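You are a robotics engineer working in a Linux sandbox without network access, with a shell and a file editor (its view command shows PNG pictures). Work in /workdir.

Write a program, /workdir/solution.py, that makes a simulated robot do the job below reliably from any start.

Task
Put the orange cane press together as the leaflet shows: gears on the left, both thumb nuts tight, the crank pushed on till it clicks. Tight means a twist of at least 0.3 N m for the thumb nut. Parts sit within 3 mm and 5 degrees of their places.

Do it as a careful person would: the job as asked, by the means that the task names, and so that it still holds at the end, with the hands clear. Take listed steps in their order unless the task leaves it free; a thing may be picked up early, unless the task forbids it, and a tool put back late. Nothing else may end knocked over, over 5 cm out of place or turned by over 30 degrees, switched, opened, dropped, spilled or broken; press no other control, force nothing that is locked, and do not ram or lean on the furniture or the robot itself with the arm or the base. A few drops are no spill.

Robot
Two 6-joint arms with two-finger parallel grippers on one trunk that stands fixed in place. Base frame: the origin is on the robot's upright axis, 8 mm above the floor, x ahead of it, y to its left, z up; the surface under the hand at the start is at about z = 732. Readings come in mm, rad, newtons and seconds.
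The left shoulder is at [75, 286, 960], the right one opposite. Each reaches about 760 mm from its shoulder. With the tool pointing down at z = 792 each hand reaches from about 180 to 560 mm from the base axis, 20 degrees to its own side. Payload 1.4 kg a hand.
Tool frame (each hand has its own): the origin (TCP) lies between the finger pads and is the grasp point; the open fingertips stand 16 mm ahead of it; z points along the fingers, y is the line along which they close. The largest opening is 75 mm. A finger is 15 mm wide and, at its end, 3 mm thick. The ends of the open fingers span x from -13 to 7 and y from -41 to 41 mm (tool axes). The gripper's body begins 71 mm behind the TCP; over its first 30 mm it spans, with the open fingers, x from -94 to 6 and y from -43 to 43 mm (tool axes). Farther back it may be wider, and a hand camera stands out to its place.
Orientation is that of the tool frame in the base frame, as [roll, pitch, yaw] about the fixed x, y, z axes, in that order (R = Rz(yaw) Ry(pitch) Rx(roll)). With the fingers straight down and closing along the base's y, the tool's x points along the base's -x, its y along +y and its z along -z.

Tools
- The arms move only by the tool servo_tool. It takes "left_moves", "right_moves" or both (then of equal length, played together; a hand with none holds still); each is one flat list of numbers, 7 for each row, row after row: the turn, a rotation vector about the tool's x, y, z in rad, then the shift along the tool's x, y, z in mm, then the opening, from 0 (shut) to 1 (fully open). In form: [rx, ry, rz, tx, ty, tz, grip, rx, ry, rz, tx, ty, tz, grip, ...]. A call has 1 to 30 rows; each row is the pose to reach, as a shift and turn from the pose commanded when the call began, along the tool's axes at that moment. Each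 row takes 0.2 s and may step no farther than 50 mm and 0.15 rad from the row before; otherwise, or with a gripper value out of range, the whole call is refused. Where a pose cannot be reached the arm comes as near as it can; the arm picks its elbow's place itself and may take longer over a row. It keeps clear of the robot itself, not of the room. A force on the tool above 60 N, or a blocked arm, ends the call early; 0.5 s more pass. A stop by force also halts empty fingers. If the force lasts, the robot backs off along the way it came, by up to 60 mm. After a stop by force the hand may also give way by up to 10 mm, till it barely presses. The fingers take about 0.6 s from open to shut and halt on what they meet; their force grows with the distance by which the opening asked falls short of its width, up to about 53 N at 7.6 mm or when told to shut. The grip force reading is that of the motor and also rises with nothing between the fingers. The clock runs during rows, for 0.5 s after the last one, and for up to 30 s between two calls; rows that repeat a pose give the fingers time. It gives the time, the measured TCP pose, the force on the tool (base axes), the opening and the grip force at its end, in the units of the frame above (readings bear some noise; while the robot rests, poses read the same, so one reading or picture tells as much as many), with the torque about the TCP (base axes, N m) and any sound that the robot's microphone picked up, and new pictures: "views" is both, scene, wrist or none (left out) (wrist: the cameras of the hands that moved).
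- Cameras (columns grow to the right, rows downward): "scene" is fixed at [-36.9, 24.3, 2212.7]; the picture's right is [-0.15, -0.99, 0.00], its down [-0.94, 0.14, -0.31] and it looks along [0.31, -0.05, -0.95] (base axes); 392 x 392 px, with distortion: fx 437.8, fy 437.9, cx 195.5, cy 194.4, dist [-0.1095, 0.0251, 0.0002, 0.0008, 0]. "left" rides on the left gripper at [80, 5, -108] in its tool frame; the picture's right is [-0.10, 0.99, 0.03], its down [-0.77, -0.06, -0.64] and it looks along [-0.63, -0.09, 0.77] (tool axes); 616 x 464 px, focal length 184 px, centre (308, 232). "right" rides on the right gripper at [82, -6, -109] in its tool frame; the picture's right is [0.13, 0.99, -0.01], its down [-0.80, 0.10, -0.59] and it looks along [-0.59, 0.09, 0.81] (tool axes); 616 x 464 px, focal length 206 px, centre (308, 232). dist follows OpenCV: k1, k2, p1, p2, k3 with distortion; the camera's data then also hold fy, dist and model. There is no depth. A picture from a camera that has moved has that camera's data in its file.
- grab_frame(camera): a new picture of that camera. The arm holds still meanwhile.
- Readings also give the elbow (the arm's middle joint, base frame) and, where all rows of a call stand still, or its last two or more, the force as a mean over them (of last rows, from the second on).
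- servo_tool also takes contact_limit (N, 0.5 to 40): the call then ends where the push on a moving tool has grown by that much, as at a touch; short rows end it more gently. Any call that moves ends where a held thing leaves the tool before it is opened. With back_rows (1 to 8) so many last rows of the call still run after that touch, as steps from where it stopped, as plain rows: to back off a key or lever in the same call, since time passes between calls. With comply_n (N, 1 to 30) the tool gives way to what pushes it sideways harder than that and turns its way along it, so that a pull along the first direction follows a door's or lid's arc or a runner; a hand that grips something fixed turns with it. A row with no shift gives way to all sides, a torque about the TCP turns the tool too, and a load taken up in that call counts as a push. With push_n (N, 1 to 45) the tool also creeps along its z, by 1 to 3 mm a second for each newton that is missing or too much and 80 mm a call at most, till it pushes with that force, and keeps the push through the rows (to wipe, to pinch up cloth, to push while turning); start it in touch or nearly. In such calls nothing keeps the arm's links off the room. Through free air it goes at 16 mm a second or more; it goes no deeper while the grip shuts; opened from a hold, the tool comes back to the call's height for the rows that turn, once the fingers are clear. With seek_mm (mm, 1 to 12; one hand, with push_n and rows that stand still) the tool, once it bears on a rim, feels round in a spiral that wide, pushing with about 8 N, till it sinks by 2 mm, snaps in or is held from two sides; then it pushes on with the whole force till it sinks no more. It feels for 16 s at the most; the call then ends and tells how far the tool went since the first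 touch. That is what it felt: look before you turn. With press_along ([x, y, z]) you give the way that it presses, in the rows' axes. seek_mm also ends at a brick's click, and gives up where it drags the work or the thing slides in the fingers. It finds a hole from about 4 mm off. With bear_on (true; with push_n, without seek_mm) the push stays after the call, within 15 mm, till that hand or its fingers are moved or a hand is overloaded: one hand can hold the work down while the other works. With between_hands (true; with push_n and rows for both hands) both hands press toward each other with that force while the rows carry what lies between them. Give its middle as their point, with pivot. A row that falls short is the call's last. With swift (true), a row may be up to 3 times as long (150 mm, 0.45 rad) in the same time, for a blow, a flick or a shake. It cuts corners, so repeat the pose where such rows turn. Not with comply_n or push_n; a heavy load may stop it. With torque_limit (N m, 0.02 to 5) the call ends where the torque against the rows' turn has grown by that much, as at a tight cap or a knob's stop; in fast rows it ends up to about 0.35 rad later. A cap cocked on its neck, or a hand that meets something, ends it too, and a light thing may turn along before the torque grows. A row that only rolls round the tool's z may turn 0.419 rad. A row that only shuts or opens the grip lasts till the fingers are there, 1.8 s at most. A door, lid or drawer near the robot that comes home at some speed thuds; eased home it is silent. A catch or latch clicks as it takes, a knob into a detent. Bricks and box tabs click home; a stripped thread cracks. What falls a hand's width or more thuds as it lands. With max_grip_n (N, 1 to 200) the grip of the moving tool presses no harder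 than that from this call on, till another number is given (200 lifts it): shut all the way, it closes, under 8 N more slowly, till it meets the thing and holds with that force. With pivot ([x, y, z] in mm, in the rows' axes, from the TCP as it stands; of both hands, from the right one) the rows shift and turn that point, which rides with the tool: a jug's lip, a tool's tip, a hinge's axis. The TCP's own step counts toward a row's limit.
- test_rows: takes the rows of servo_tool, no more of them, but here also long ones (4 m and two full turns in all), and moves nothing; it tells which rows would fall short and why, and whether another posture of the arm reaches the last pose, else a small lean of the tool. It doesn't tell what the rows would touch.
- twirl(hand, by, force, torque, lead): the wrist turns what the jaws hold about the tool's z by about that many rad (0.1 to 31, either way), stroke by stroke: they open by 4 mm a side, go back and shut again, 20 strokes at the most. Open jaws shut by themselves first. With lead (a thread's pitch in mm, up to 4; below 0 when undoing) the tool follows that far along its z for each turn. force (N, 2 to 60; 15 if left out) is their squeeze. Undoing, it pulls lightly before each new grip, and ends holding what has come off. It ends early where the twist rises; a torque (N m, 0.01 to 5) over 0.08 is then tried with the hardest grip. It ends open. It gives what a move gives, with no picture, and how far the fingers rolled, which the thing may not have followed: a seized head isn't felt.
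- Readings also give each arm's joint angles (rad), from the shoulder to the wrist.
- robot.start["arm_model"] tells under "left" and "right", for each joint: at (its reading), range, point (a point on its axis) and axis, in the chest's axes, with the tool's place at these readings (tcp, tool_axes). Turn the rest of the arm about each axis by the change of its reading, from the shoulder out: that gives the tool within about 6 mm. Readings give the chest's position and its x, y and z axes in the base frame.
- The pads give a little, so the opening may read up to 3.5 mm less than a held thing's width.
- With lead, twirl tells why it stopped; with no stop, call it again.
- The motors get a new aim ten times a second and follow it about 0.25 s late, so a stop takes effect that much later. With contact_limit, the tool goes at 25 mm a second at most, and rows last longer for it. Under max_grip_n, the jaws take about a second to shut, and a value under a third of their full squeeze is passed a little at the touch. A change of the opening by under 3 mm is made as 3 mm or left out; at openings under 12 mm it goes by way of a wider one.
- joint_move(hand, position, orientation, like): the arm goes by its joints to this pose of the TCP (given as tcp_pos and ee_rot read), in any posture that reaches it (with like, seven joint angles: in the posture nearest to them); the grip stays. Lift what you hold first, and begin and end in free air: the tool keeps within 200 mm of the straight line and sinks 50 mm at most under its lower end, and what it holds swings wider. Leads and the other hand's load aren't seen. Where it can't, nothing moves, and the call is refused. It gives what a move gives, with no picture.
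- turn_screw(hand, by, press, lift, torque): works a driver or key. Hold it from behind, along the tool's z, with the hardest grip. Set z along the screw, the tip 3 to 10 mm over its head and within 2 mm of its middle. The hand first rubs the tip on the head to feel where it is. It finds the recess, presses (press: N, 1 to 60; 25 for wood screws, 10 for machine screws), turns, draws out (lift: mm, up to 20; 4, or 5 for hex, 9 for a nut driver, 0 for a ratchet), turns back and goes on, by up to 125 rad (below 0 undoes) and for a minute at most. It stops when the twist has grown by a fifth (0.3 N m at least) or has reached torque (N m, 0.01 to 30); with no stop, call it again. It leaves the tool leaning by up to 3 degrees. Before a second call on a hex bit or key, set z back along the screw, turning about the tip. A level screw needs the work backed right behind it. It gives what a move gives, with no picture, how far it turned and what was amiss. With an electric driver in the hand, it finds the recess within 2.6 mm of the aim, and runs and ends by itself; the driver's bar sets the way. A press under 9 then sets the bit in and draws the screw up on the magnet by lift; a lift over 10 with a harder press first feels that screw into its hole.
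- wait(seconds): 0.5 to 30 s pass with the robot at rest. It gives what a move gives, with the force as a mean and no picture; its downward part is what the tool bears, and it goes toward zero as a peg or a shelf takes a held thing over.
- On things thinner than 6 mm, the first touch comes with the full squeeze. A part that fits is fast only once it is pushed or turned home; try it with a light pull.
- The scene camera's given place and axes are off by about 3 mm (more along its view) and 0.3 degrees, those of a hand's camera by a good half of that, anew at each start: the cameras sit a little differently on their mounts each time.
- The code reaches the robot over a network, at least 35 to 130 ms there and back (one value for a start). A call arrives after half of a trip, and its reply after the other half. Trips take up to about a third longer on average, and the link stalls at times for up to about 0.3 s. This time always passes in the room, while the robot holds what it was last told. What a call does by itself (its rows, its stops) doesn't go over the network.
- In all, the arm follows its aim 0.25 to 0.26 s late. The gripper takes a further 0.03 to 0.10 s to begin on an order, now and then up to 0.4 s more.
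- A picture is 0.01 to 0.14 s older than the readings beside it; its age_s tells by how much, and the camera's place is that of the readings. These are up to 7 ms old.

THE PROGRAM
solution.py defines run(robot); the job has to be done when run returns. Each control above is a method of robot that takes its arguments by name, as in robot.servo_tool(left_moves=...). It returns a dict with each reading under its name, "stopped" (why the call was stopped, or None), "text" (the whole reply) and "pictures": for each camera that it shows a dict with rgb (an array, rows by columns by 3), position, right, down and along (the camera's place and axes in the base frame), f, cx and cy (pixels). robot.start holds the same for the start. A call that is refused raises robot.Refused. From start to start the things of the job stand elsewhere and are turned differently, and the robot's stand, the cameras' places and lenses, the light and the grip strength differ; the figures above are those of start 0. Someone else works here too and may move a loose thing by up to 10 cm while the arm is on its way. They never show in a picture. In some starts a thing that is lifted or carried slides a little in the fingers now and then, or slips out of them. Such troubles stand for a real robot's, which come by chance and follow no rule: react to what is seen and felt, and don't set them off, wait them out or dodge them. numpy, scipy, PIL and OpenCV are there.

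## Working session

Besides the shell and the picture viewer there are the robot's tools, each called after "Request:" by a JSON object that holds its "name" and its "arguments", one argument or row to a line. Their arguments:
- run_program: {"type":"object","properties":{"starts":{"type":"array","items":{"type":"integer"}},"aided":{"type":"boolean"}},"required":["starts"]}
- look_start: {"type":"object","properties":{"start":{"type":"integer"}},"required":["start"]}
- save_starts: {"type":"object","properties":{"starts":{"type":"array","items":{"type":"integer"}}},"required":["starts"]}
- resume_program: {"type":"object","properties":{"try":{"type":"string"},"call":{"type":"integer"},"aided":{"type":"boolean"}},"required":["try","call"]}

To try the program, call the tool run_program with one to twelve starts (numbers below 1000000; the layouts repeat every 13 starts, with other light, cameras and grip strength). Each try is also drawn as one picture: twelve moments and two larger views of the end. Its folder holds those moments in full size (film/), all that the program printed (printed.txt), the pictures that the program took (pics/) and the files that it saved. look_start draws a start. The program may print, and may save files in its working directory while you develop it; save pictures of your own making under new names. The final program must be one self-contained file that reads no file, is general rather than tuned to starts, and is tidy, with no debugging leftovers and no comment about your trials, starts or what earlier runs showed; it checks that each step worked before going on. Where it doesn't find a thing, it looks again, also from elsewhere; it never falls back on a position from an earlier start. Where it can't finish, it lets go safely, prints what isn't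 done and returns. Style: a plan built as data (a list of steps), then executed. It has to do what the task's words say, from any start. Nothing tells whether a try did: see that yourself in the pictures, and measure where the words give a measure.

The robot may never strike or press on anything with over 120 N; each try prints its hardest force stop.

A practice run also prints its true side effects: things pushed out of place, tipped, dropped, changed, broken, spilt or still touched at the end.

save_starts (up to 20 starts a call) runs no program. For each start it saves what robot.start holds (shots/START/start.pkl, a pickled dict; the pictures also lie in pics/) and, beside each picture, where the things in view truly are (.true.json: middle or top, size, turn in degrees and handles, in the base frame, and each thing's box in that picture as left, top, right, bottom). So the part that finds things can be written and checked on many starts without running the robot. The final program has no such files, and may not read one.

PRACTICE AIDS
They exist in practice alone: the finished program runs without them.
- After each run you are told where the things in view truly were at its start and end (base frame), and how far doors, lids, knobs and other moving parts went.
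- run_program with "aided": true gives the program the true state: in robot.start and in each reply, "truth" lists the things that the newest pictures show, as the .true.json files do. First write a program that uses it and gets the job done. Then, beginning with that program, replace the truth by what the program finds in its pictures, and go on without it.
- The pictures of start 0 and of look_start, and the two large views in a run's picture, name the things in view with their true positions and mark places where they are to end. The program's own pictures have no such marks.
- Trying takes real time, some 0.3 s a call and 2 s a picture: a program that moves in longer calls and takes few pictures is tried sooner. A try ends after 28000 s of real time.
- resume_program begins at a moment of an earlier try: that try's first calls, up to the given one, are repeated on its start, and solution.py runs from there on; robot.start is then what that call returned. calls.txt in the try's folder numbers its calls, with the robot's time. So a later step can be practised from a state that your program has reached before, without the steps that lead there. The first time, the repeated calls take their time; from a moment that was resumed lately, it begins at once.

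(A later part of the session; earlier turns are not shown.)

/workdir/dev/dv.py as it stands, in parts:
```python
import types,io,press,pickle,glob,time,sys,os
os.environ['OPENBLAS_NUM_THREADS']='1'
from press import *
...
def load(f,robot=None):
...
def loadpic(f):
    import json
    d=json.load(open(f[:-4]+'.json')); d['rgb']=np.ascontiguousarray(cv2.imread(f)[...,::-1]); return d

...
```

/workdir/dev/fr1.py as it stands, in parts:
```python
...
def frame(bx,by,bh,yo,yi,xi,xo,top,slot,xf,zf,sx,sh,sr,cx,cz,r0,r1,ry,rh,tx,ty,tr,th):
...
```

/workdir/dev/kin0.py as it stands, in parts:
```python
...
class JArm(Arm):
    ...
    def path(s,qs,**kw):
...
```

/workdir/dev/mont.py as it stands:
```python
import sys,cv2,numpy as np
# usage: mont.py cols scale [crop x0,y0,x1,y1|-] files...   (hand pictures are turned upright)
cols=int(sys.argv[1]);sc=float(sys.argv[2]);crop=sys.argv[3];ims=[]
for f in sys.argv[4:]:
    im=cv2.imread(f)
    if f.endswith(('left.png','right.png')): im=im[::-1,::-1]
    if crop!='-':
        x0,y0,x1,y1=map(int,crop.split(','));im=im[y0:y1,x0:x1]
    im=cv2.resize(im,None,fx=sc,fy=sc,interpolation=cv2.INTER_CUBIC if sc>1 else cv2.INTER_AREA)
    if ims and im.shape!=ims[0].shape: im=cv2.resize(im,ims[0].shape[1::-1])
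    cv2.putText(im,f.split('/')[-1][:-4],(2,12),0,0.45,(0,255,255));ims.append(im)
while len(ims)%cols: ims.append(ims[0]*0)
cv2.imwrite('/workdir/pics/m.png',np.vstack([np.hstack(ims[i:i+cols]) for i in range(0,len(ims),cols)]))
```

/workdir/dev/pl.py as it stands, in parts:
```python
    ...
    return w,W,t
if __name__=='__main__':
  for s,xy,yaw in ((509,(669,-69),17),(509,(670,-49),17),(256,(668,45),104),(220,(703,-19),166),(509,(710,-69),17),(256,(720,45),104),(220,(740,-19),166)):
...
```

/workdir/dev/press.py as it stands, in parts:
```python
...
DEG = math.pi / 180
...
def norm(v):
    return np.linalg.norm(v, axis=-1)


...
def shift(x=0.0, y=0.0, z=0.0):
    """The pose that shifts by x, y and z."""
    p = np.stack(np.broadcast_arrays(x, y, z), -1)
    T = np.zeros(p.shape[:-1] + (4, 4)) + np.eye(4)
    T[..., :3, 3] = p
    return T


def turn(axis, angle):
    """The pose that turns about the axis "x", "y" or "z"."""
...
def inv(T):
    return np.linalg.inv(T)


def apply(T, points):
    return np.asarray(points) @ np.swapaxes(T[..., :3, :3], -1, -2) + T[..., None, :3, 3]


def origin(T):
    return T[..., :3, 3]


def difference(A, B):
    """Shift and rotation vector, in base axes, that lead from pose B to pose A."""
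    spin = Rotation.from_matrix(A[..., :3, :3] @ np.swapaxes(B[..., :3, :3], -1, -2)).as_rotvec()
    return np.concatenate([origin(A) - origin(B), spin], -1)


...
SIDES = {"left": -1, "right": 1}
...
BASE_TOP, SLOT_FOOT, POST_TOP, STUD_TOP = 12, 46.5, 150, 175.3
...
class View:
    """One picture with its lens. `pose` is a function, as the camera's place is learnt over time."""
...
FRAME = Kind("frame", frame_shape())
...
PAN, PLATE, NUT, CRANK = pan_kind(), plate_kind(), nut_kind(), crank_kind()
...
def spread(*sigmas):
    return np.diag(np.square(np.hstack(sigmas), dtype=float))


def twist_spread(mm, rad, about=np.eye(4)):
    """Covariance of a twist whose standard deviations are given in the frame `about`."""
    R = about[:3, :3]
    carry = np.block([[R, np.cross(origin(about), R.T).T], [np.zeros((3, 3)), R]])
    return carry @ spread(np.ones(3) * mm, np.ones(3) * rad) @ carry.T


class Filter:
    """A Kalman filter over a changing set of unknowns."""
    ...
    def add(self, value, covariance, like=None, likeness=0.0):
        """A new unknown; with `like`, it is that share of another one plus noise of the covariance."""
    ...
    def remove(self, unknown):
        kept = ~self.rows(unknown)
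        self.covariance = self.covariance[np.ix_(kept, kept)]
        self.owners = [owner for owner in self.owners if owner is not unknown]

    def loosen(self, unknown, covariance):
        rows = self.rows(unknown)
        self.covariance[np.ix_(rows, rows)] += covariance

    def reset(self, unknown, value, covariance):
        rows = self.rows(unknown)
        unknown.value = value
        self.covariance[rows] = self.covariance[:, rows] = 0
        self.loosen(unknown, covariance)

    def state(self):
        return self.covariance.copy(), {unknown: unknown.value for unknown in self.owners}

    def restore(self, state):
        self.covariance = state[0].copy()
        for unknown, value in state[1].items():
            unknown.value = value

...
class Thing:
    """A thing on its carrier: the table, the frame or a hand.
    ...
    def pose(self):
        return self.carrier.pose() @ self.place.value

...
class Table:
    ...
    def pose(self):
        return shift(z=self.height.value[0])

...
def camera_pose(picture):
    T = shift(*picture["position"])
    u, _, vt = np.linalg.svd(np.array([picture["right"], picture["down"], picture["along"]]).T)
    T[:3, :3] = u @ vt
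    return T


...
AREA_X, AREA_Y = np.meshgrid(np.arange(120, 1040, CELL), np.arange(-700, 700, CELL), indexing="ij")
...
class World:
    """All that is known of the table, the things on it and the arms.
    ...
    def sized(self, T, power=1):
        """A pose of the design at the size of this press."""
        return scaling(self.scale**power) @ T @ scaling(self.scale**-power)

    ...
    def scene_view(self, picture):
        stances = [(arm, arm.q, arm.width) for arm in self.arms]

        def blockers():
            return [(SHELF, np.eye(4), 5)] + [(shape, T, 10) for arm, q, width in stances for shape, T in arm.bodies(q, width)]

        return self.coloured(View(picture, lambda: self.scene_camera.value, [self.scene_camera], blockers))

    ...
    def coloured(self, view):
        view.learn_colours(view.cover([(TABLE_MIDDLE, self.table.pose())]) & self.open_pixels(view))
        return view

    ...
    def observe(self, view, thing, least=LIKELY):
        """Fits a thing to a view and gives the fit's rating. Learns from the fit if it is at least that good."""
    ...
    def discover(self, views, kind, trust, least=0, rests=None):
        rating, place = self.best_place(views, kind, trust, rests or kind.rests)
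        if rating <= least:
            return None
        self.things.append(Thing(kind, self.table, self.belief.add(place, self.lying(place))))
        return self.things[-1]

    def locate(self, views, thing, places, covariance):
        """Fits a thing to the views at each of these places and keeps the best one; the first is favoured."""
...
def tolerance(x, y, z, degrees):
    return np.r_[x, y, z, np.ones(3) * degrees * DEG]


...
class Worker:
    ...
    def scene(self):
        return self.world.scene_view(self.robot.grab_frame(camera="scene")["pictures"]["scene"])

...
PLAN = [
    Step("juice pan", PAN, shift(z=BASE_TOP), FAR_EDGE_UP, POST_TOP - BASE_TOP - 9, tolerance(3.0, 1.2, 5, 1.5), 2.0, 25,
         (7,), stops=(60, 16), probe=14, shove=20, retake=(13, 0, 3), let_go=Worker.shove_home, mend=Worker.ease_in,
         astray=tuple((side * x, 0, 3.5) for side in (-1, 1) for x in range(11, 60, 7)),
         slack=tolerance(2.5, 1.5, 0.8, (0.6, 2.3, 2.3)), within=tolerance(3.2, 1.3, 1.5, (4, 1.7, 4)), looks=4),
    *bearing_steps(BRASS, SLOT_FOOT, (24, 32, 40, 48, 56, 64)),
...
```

```bash
cd /workdir/dev && nproc && cat > panoff.py <<'E'
"pan offset in every picture of an unaided try: panoff.py run x y yaw plate_z table_z"
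import os; os.environ['OPENBLAS_NUM_THREADS']='1'
from dv import *
cv2.setNumThreads(1)
def series(run,x,y,yaw,plate,pan_z,first=0,last=99999,show=True):
    s=(plate-pan_z)/(POST_TOP+15-BASE_TOP-12.75); tz=pan_z-s*(BASE_TOP+12.75)
    fs=sorted([f for f in glob.glob(f'/workdir/runs/{run}/pics/*.png') if 'scene' not in f],key=lambda f:int(os.path.basename(f).split('_')[0]))
    B=Filter(); W=World(B,[],loadpic(glob.glob(f'/workdir/runs/{run}/pics/*scene.png')[0])); B.reset(W.table.height,np.array([tz]),spread(.01)); B.reset(W.size,np.array([s]),spread(.006))
    W.frame=Thing(FRAME,W.table,B.add(shift(x,y)@turn('z',yaw*DEG),twist_spread(.01,1e-4))); W.things=[W.frame]
    pan=Thing(PAN,W.frame,B.add(np.eye(4),twist_spread(1,.1))); err={'left':np.eye(4),'right':np.eye(4)}; st=PLAN[0]; out=[]
    for f in fs:
        n,side=os.path.basename(f)[:-4].split('_'); n=int(n)
        if not first<=n<=last: continue
        p=loadpic(f); T=camera_pose(p); c=apply(inv(T)@W.frame.pose(),[(0,0,30)])[0]
        if c[2]<50 or norm(c)>420 or abs(c[0])/c[2]>1.3 or not -1.1<c[1]/c[2]<.3: continue
        cam=B.add(T@err[side],twist_spread(5,.03)); v=View(p,lambda:cam.value,[cam],lambda:[]); W.things=[W.frame]; W.coloured(v); best=(-9,None)
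        for k in range(4):
            B.reset(cam,T@(err[side] if k%2==0 else np.eye(4)),twist_spread(5,.025+.008*k)); s0=B.state(); r=W.observe(v,W.frame,0)
            if r>best[0]: best=(r,cam.value)
            B.restore(s0)
            if r>.5: break
        if best[0]>.3:
            B.reset(cam,best[1],twist_spread(1.5,.008)); r=W.observe(v,W.frame,0); err[side]=inv(T)@cam.value
            W.things.append(pan); seat=W.sized(st.seat); rp=W.locate([v],pan,[seat],lambda _:spread(st.slack)); d=difference(pan.place.value,seat)*np.repeat([1,1/DEG],3)
            e=origin(inv(W.frame.pose())@cam.value); out.append((n,side,r,rp,d,e))
            if show: print(n,side,f'{r:.2f} {rp:.2f}',d.round(1),e.round(),f'{W.scale:.3f}',flush=True)
        B.remove(cam)
    return out
if __name__=='__main__':
    series(sys.argv[1],*map(float,sys.argv[2:]))
E
time python3 panoff.py 073_start530 500.7 -140.1 6.7 905 772 0 480
```

```text
2
0 right 0.52 0.34 [0. 0. 0. 0. 0. 0.] [-209. -156.  245.] 0.947
26 right 0.67 0.36 [ 2.4 -1.5 -0.  -0.2 -1.4 -1.1] [-152. -130.  370.] 0.947
28 right 0.63 0.35 [0. 0. 0. 0. 0. 0.] [-189.   24.  380.] 0.947
52 left 0.45 0.21 [0. 0. 0. 0. 0. 0.] [-137.  163.  289.] 0.946
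53 right 0.56 0.33 [0. 0. 0. 0. 0. 0.] [-106. -105.  262.] 0.946
55 left 0.43 0.19 [0. 0. 0. 0. 0. 0.] [-137.  163.  289.] 0.946
56 right 0.53 0.36 [-4.8  1.7  0.4  0.3 -5.1 -1.7] [-104. -109.  240.] 0.946
60 left 0.39 0.16 [0. 0. 0. 0. 0. 0.] [-138.  163.  289.] 0.946
61 right 0.54 0.14 [0. 0. 0. 0. 0. 0.] [-103. -110.  166.] 0.946
66 left 0.43 0.23 [0. 0. 0. 0. 0. 0.] [-139.  164.  288.] 0.946
67 right 0.60 0.23 [0. 0. 0. 0. 0. 0.] [-105. -109.  127.] 0.946
89 right 0.69 0.68 [-4.1  1.6  0.6 -0.4  2.5 -0.7] [-58. -76. 221.] 0.946
93 left 0.53 0.66 [-3.8 -0.7  0.3  0.2  2.  -0.2] [-127.   26.  288.] 0.946
97 right 0.60 0.65 [-0.6 -1.5 -0.4  0.8  4.6  0.8] [-199.  -48.  122.] 0.946
101 left 0.52 0.52 [-3.3 -3.1 -0.1  0.4  3.1  1.5] [-205.   40.  226.] 0.946
105 right 0.56 0.62 [-3.7 -4.   0.6 -0.7  3.7 -1.5] [-144.   81.  170.] 0.946
115 right 0.66 0.71 [ 1.7  0.7 -0.8  1.2  0.8  0.7] [-136.  -88.  180.] 0.946
120 left 0.55 0.59 [-0.3  1.   1.  -0.   1.8 -0.3] [-205.   39.  228.] 0.946
125 right 0.65 0.71 [ 2.1  0.2 -0.2  0.2  0.6 -0.1] [-59. -71. 221.] 0.946
129 left 0.56 0.64 [-0.5  0.2  0.9  0.4  2.1  0.8] [-204.   42.  225.] 0.946
134 right 0.45 0.34 [0. 0. 0. 0. 0. 0.] [-277.   21.  153.] 0.946
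142 right 0.53 0.53 [ 0.2 -1.6 -0.1  0.3 -0.2  1.2] [-276.   21.  154.] 0.946
148 left 0.53 0.54 [-0.6 -1.7  0.5 -0.8  1.  -0.3] [-222.   85.  213.] 0.946
149 right 0.67 0.77 [ 1.9 -1.1  0.3 -0.2 -0.1 -0.3] [-125.   43.  270.] 0.946
151 left 0.54 0.53 [-0.7 -1.6  0.5 -0.7  1.   0.1] [-222.   86.  213.] 0.946
152 right 0.63 0.75 [ 2.2 -1.3 -0.  -0.4 -0.6 -0.2] [-125.   43.  237.] 0.946
166 right 0.40 0.54 [ 1.9  0.7  0.6  0.3  1.3 -0.5] [-114. -308.  153.] 0.946
180 left 0.57 0.60 [ 2.1 -2.9  1.1 -0.4  3.2  0.1] [ 15. 239. 227.] 0.946
181 right 0.65 0.78 [ 2.  -0.2 -0.4 -0.4 -0.5 -0.3] [-122.  -67.  271.] 0.946
183 left 0.57 0.59 [ 2.2 -2.8  1.1 -0.4  3.3  0. ] [ 15. 238. 227.] 0.946
184 right 0.63 0.76 [ 1.9 -0.7 -0.2  0.2 -0.2  0. ] [-124.  -66.  243.] 0.946
196 right 0.64 0.72 [ 1.9  0.2  0.2  0.1  1.  -0.3] [ -50. -105.  209.] 0.946
214 right 0.52 0.58 [ 1.7 -2.7  0.6 -0.4  0.4 -0.4] [-40. 127. 267.] 0.946
217 right 0.49 0.54 [ 2.2 -2.5  0.8 -0.3 -0.9 -0.6] [-45. 127. 244.] 0.946
222 right 0.47 0.57 [ 1.6 -1.2  0.5 -0.1  1.4 -0.2] [-44. 126. 167.] 0.946
229 right 0.63 0.49 [ 1.4 -0.2  0.3 -0.1  3.5  0.2] [-27. -78. 264.] 0.946
232 right 0.55 0.59 [ 2.7 -2.   0.9  0.3 -1.6  0.3] [-141.  165.  162.] 0.946
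261 right 0.59 0.55 [ 1.6 -1.2 -0.1 -0.3 -0.2 -0.6] [-153.  -73.  363.] 0.946
263 right 0.58 0.59 [ 0.7 -1.1 -0.1 -0.   1.6 -0.7] [-218.   67.  367.] 0.946
270 left 0.48 0.25 [0. 0. 0. 0. 0. 0.] [ -8. 314. 110.] 0.946
277 left 0.37 0.20 [0. 0. 0. 0. 0. 0.] [-12. 308. 111.] 0.946
280 left 0.51 0.47 [ 0.9 -1.5  0.3 -0.2  0.8  0.5] [-145.  166.  218.] 0.946
290 right 0.32 0.21 [0. 0. 0. 0. 0. 0.] [-254.  230.  158.] 0.946
296 right 0.36 0.61 [ 0.5 -0.8  0.6 -0.1  2.2  0.5] [-247.  230.  164.] 0.946
300 right 0.59 0.60 [ 1.  -1.   0.   0.1  1.5 -0. ] [-129.   49.  273.] 0.946
303 right 0.61 0.59 [ 2.9 -1.1  1.1  0.  -1.8 -0.2] [-129.   49.  242.] 0.946
312 right 0.62 0.58 [ 2.1 -1.2  0.5 -0.1 -0.5 -0.2] [-130.   49.  240.] 0.946
316 right 0.64 0.62 [ 2.9 -1.1  1.1 -0.1 -1.8 -0.2] [-129.   49.  242.] 0.946
322 right 0.64 0.59 [ 2.  -1.   0.5  0.  -0.3 -0.1] [-129.   50.  239.] 0.946
327 right 0.61 0.60 [ 2.5 -1.   0.8  0.1 -1.2 -0. ] [-128.   50.  244.] 0.946
333 right 0.63 0.58 [ 2.5 -1.2  0.6 -0.3 -1.  -0.3] [-129.   50.  242.] 0.946
343 right 0.63 0.58 [ 1.8 -1.1  0.4  0.1 -0.1 -0.2] [-130.   49.  240.] 0.946
347 right 0.62 0.59 [ 2.6 -1.1  0.8 -0.  -1.3 -0.1] [-129.   50.  246.] 0.946
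352 right 0.65 0.56 [ 2.4 -1.2  0.5 -0.2 -0.9 -0.2] [-129.   49.  240.] 0.946
358 right 0.64 0.62 [ 2.9 -1.1  1.1  0.1 -1.7 -0.2] [-129.   49.  241.] 0.946
365 right 0.63 0.57 [ 2.  -1.1  0.6 -0.3 -0.2 -0.4] [-129.   49.  240.] 0.946
369 right 0.61 0.61 [ 2.5 -1.   0.8 -0.1 -1.3 -0.1] [-128.   49.  246.] 0.946
375 right 0.62 0.58 [ 2.5 -1.2  0.7 -0.1 -1.  -0.2] [-127.   49.  239.] 0.946
381 right 0.59 0.62 [ 2.4 -1.   0.7  0.  -1.1 -0.1] [-127.   48.  244.] 0.946
387 right 0.61 0.61 [ 2.7 -1.1  0.7 -0.1 -1.4 -0.2] [-130.   49.  247.] 0.946
393 right 0.63 0.61 [ 2.4 -1.2  0.7 -0.2 -0.9 -0.2] [-127.   51.  247.] 0.946
400 right 0.63 0.62 [ 2.6 -1.1  0.7  0.1 -1.4 -0.2] [-127.   49.  244.] 0.946
412 right 0.61 0.54 [ 0.6 -0.9 -0.1  0.1  1.7 -0. ] [-126.   49.  278.] 0.946
416 left 0.49 0.54 [ 1.  -1.3  0.7 -0.2  2.5  0.3] [-197.  273.  233.] 0.946
417 right 0.61 0.53 [ 0.8 -0.8 -0.1 -0.   1.2 -0.2] [-127.   48.  275.] 0.946
419 left 0.50 0.57 [ 1.5 -1.   0.7 -0.2  1.9  1.4] [-197.  273.  233.] 0.946
420 right 0.62 0.60 [ 2.6 -1.   0.7  0.1 -1.3 -0.3] [-128.   48.  246.] 0.946
426 left 0.49 0.57 [ 1.2 -1.3  0.8 -0.3  2.   0.9] [-198.  273.  233.] 0.946
427 right 0.61 0.63 [ 2.3 -1.2  0.5  0.  -0.9 -0.2] [-127.   48.  246.] 0.946
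432 left 0.50 0.56 [ 1.5 -1.   0.7 -0.2  2.   0.9] [-197.  273.  233.] 0.946
433 right 0.62 0.59 [ 2.3 -1.   0.5 -0.2 -0.8 -0.2] [-127.   49.  251.] 0.946
437 left 0.48 0.57 [ 1.7 -1.3  0.8 -0.3  1.7  0.9] [-197.  273.  234.] 0.946
438 right 0.61 0.61 [ 2.4 -1.2  0.5 -0.2 -1.  -0.3] [-127.   48.  247.] 0.946
444 left 0.47 0.53 [ 1.1 -1.1  0.6 -0.3  2.6  0.9] [-197.  273.  233.] 0.946
445 right 0.62 0.60 [ 2.4 -0.9  0.6 -0.  -1.1 -0.1] [-125.   50.  243.] 0.946
450 left 0.49 0.60 [ 0.4 -1.2  0.5 -0.4  3.4  0.5] [-197.  273.  234.] 0.946
451 right 0.62 0.62 [ 2.4 -1.1  0.5  0.2 -0.9 -0.2] [-129.   48.  251.] 0.946
457 left 0.49 0.57 [ 1.5 -1.1  0.7 -0.2  2.1  1.3] [-197.  272.  235.] 0.946
458 right 0.60 0.61 [ 2.6 -1.2  0.7  0.1 -1.4 -0.3] [-125.   50.  249.] 0.946
468 left 0.48 0.56 [ 1.8 -1.3  0.8 -0.2  1.7  1.3] [-197.  272.  235.] 0.946
469 right 0.61 0.59 [ 2.3 -1.1  0.6 -0.4 -0.9 -0.3] [-125.   50.  250.] 0.946
473 left 0.49 0.55 [ 1.5 -1.1  0.8 -0.1  1.9  0.8] [-196.  273.  234.] 0.946
474 right 0.62 0.59 [ 2.5 -0.9  0.7 -0.1 -1.3 -0.2] [-126.   49.  243.] 0.946
477 left 0.49 0.57 [ 1.4 -1.1  0.8 -0.2  2.2  0.8] [-197.  273.  235.] 0.946
478 right 0.61 0.61 [ 2.2 -0.8  0.5  0.2 -0.6 -0.1] [-126.   47.  248.] 0.946
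real	0m24.526s
user	0m24.053s
sys	0m0.296s
```

```bash
cd /workdir/dev && cat > panall.py <<'E'
"pan offsets after fitting, all unaided tries"
import os; os.environ['OPENBLAS_NUM_THREADS']='1'
from dv import *
cv2.setNumThreads(1)
def series(d,last=520):
    fs=sorted([f for f in glob.glob(f'{d}/pics/*.png') if 'scene' not in f],key=lambda f:int(os.path.basename(f).split('_')[0]))
    sc=sorted(glob.glob(f'{d}/pics/*scene.png'),key=lambda f:int(os.path.basename(f).split('_')[0]))[1]
    B=Filter(); p=loadpic(sc); W=World(B,[],p); v=W.scene_view(p)
    W.frame=W.discover([v],FRAME,(np.abs(AREA_X - 480) < 230) & (np.abs(AREA_Y) < 350)); W.observe(v,W.frame,0)
    pan=Thing(PAN,W.frame,B.add(np.eye(4),twist_spread(1,.1))); err={s:B.add(np.eye(4),twist_spread(5,.04)) for s in SIDES}; st=PLAN[0]; out=[]
    for f in fs:
        n,side=os.path.basename(f)[:-4].split('_'); n=int(n)
        if n>last: break
        p=loadpic(f); T=camera_pose(p); c=apply(inv(T)@W.frame.pose(),[(0,0,30)])[0]
        if c[2]<50 or norm(c)>420 or abs(c[0])/c[2]>1.3 or not -1.1<c[1]/c[2]<.3: continue
        cam=B.add(np.eye(4),twist_spread(5,.03)); v=View(p,lambda:T@err[side].value@cam.value,[cam,err[side]],lambda:[]); W.things=[W.frame]; W.coloured(v); best=(-9,None); s0=B.state()
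        for k in range(4):
            B.restore(s0); B.reset(cam,np.eye(4),twist_spread(3+k,.012+.008*k)); r=W.observe(v,W.frame,0)
            if r>best[0]: best=(r,B.state())
            if r>.5: break
        B.restore(best[1] if best[0]>.38 else s0)
        if best[0]>.38:
            B.loosen(cam,twist_spread(1.5,.008)); r=W.observe(v,W.frame,0)
            W.things.append(pan); seat=W.sized(st.seat); s1=B.state(); res=[]
            for sl in (st.slack,tolerance(2.5,1.5,.05,(.05,.05,1.5))):
                B.restore(s1); rp=W.locate([v],pan,[seat],lambda _:spread(sl)); res+=[rp,difference(pan.place.value,seat)*np.repeat([1,1/DEG],3)]
            B.restore(s1); out.append((n,side,r,origin(inv(W.frame.pose())@v.pose()),*res))
        B.remove(cam)
    return out
ds=sorted(x for a in ('063','07') for x in glob.glob(f'/workdir/runs/{a}*start5*'))+sorted(glob.glob('/workdir/runs/064*start5*'))
R={}
for d in ds[int(sys.argv[1])::2]:
    try: R[d[-12:]]=series(d)
    except Exception as e: print(d,e)
pickle.dump(R,open(f'panall{sys.argv[1]}.pkl','wb')); print(list(R))
E
ls ../runs | tail -45 | tr '\n' ' '; (time python3 panall.py 0) & python3 panall.py 1; wait
```

```text
063_start412 064_start500 064_start501 064_start502 064_start503 064_start504 064_start505 064_start506 065_start507 065_start508 065_start509 065_start510 065_start511 065_start512 066_start158 066_start220 066_start256 066_start509 067_start158 067_start220 067_start256 067_start509 068_start509 069_start509 070_start509 070_start513 070_start514 070_start515 070_start516 070_start519 070_start522 071_start514 072_start523 072_start524 072_start525 072_start526 072_start527 072_start528 072_start529 073_start530 073_start531 073_start532 073_start533 073_start534 073_start535 /workdir/runs/073_start530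 'NoneType' object has no attribute 'kind'
['070_start513', '070_start515', '070_start519', '071_start514', '072_start524', '072_start526', '072_start528', '073_start532', '073_start534', '064_start500', '064_start502', '064_start504', '064_start506']
['070_start509', '070_start514', '070_start516', '070_start522', '072_start523', '072_start525', '072_start527', '072_start529', '073_start531', '073_start533', '073_start535', '064_start501', '064_start503', '064_start505']
real	6m20.606s
user	6m10.074s
sys	0m4.449s
```

```bash
cd /workdir/dev && cat > panall2.py <<'E'
import pickle,numpy as np
np.set_printoptions(precision=1,suppress=True,linewidth=220)
R={**pickle.load(open('panall0.pkl','rb')),**pickle.load(open('panall1.pkl','rb'))}
for k in sorted(R):
    o=[x for x in R[k] if x[6]>.5 and x[2]>.45]
    if len(o)<8: print(k,'few');continue
    # views after the last inspection of the pan: from the first stereo pair at which the pan is seen seated and stays so
    bad=[x[0] for x in R[k] if x[6]<.36 and x[2]>.5 and x[0]<400 and any(y[0]==x[0]-1 for y in R[k])]
    first=[b for b in bad if sum(x[0]>b for x in o)>=10]; o=[x for x in o if x[0]>max(first+[0])]
    u={}
    for x in o: u.setdefault(tuple((x[3][:2]/25).round()),[]).append(x)
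    D=np.array([np.median([x[7] for x in v],0) for v in u.values()]); E=np.array([v[0][3] for v in u.values()])
    D,E=D[-9:],E[-9:]
    m=np.median(D,0); print(k,o[0][0],len(D),m[[0,1,5]],'total %.1f'%np.hypot(*m[:2]),'ys',D[np.argsort(E[:,1]),1])
E
python3 panall2.py
```

```text
064_start500 121 9 [-1.5 -0.   0.1] total 1.5 ys [ 0.1  0.5 -0.1  0.1 -0.  -0.  -1.6 -2.  -1.5]
064_start501 239 9 [ 2.  -0.6  0.1] total 2.1 ys [ 1.7  0.5  0.3 -0.7 -0.6 -3.4 -0.2 -1.6 -1.5]
064_start502 218 8 [1.8 0.8 0.1] total 2.0 ys [ 1.6  1.   1.4  0.8  0.8  0.5  0.1 -0.3]
064_start503 268 9 [-1.2 -1.2  0.3] total 1.7 ys [ 1.  -1.8 -0.8 -1.1 -1.6 -1.2 -1.1 -1.5 -2.1]
064_start504 95 9 [ 1.2 -1.1 -1.1] total 1.6 ys [-1.  -1.6 -1.   0.  -1.1 -0.6 -2.1 -2.1 -2. ]
064_start505 97 9 [ 2.  -1.1 -0.6] total 2.3 ys [ 0.6 -0.9 -0.4 -1.1 -0.7 -2.2 -1.6 -1.5 -1.9]
064_start506 268 9 [1.8 0.2 0.4] total 1.8 ys [ 0.4  0.6  0.4  0.2  0.5 -0.3 -1.4 -1.5 -1.4]
070_start509 230 9 [ 2.   0.1 -0.1] total 2.0 ys [ 1.6 -0.2  1.   0.5  3.2  0.1 -0.5 -0.  -0.9]
070_start513 85 9 [ 1.4 -0.4 -1.2] total 1.4 ys [-0.   0.3 -0.4  0.4 -0.9 -2.1  0.3 -1.2 -1.9]
070_start514 98 9 [ 2.3 -1.7 -0.1] total 2.9 ys [-1.  -1.7 -1.3 -1.3 -1.8 -2.3 -2.9 -1.  -4.2]
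070_start515 225 9 [ 2.   0.8 -0.1] total 2.2 ys [ 1.1  1.1  2.2  0.3  0.8  3.2 -0.2 -0.5 -1.6]
070_start516 94 9 [-1.6 -0.5  0.2] total 1.7 ys [ 0.3  0.6  0.3  0.3 -0.5 -2.4 -0.9 -1.2 -1.6]
070_start519 237 9 [ 2.4 -0.5  0.1] total 2.4 ys [ 1.  -0.  -0.5 -0.3  0.  -1.4 -2.1 -2.5 -1.7]
070_start522 272 8 [ 1.9 -1.3  0.1] total 2.4 ys [-1.   0.3 -0.1 -1.5 -1.5 -1.2 -1.5 -2.6]
071_start514 101 9 [ 1.7 -1.4  0.1] total 2.2 ys [-1.3 -1.3 -2.1 -1.2 -1.4 -1.  -2.9 -4.  -3.7]
072_start523 101 9 [ 1.4 -0.3  1.8] total 1.4 ys [ 1.7  0.4 -0.3 -0.3 -0.4  0.7 -1.  -1.9 -3.1]
072_start524 90 9 [ 1.1 -0.2 -1.6] total 1.1 ys [ 0.4  0.3  1.2  0.9 -0.2 -1.1 -1.  -0.2 -0.5]
072_start525 91 9 [ 2.5 -0.4  0. ] total 2.5 ys [ 0.6  0.2  0.1  0.5 -0.4 -0.5 -0.6 -1.3 -3.1]
072_start526 95 9 [ 1.3 -0.5  1.1] total 1.4 ys [ 0.5  0.  -1.2 -0.5  0.3 -2.1 -1.1 -0.4 -1.1]
072_start527 103 9 [ 1.9 -0.6 -0.1] total 2.0 ys [ 1.   0.7  0.8  1.  -0.9 -0.8 -0.6 -2.4 -2.6]
072_start528 95 9 [ 1.9 -0.3  0. ] total 2.0 ys [ 1.7 -0.3 -0.7  0.6  0.3  0.3 -0.9 -0.7 -0.8]
072_start529 356 7 [ 2.  -0.4 -0.1] total 2.0 ys [ 0.7 -0.4  0.7 -1.5  0.1 -0.6 -2.4]
073_start531 96 9 [ 1.2  0.2 -1.8] total 1.2 ys [ 0.5  1.5  0.2  0.2  0.1  0.4 -0.8 -0.5 -0.5]
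073_start532 225 9 [1.4 0.7 0.9] total 1.6 ys [ 0.9  1.2  1.   1.3  0.7 -0.4 -0.2 -0.7 -0.8]
073_start533 283 8 [ 1.7  0.2 -0.1] total 1.7 ys [ 0.6 -0.8  0.9  0.4 -1.   0.1  0.2 -1.4]
073_start534 296 9 [ 1.9 -0.1  0.1] total 1.9 ys [ 2.   1.9  1.3  1.5 -0.4 -0.1 -0.5 -0.8 -0.4]
073_start535 357 9 [1.8 0.4 0.6] total 1.8 ys [ 1.6 -0.2  1.6  1.7  1.3  0.4  0.1  0.1 -1.4]
```

```bash
cd /workdir && python3 - <<'E'
from PIL import Image, ImageDraw
import glob,os
fs=sorted(glob.glob('runs/073_start530/pics/*.png'),key=lambda f:int(os.path.basename(f).split('_')[0]))
print(' '.join(os.path.basename(f)[:-4].replace('_left','L').replace('_right','R') for f in fs if 230<int(os.path.basename(f).split('_')[0])<900))
E
cd runs/073_start530/pics; python3 /workdir/dev/mont.py 4 0.75 - 270_left.png 277_left.png 280_left.png 290_right.png 296_right.png 300_right.png 312_right.png 412_right.png 416_left.png 420_right.png 630_left.png 631_right.png 830_left.png 831_right.png 865_left.png 866_right.png
```

```text
232R 247_scene 249L 251L 253L 255L 259R 261R 263R 266R 270L 277L 280L 290R 296R 299L 300R 302L 303R 311L 312R 315L 316R 321L 322R 326L 327R 332L 333R 342L 343R 346L 347R 351L 352R 357L 358R 364L 365R 368L 369R 374L 375R 380L 381R 386L 387R 392L 393R 399L 400R 411L 412R 416L 417R 419L 420R 426L 427R 432L 433R 437L 438R 444L 445R 450L 451R 457L 458R 468L 469R 473L 474R 477L 478R 485L 486R 493L 494R 496L 497R 505L 506R 511L 512R 520L 521R 526L 527R 529L 530R 536L 537R 542L 543R 545L 546R 550L 551R 556L 557R 562L 563R 569L 570R 575L 576R 584L 585R 588L 589R 594L 595R 603L 604R 610L 611R 615L 616R 623L 624R 630L 631R 636L 637R 640L 641R 645L 646R 650L 651R 653L 654R 662L 663R 668L 669R 675L 676R 683L 684R 689L 690R 695L 696R 704L 705R 709L 710R 714L 715R 723L 724R 730L 731R 739L 740R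 743L 744R 748L 749R 754L 755R 757L 758R 763L 764R 773L 774R 779L 780R 785L 786R 790L 791R 796L 797R 803L 804R 815L 816R 825L 826R 830L 831R 833L 834R 840L 841R 849L 850R 857L 858R 865L 866R 869R 876L 884L 889R 890L 892R 893L
```

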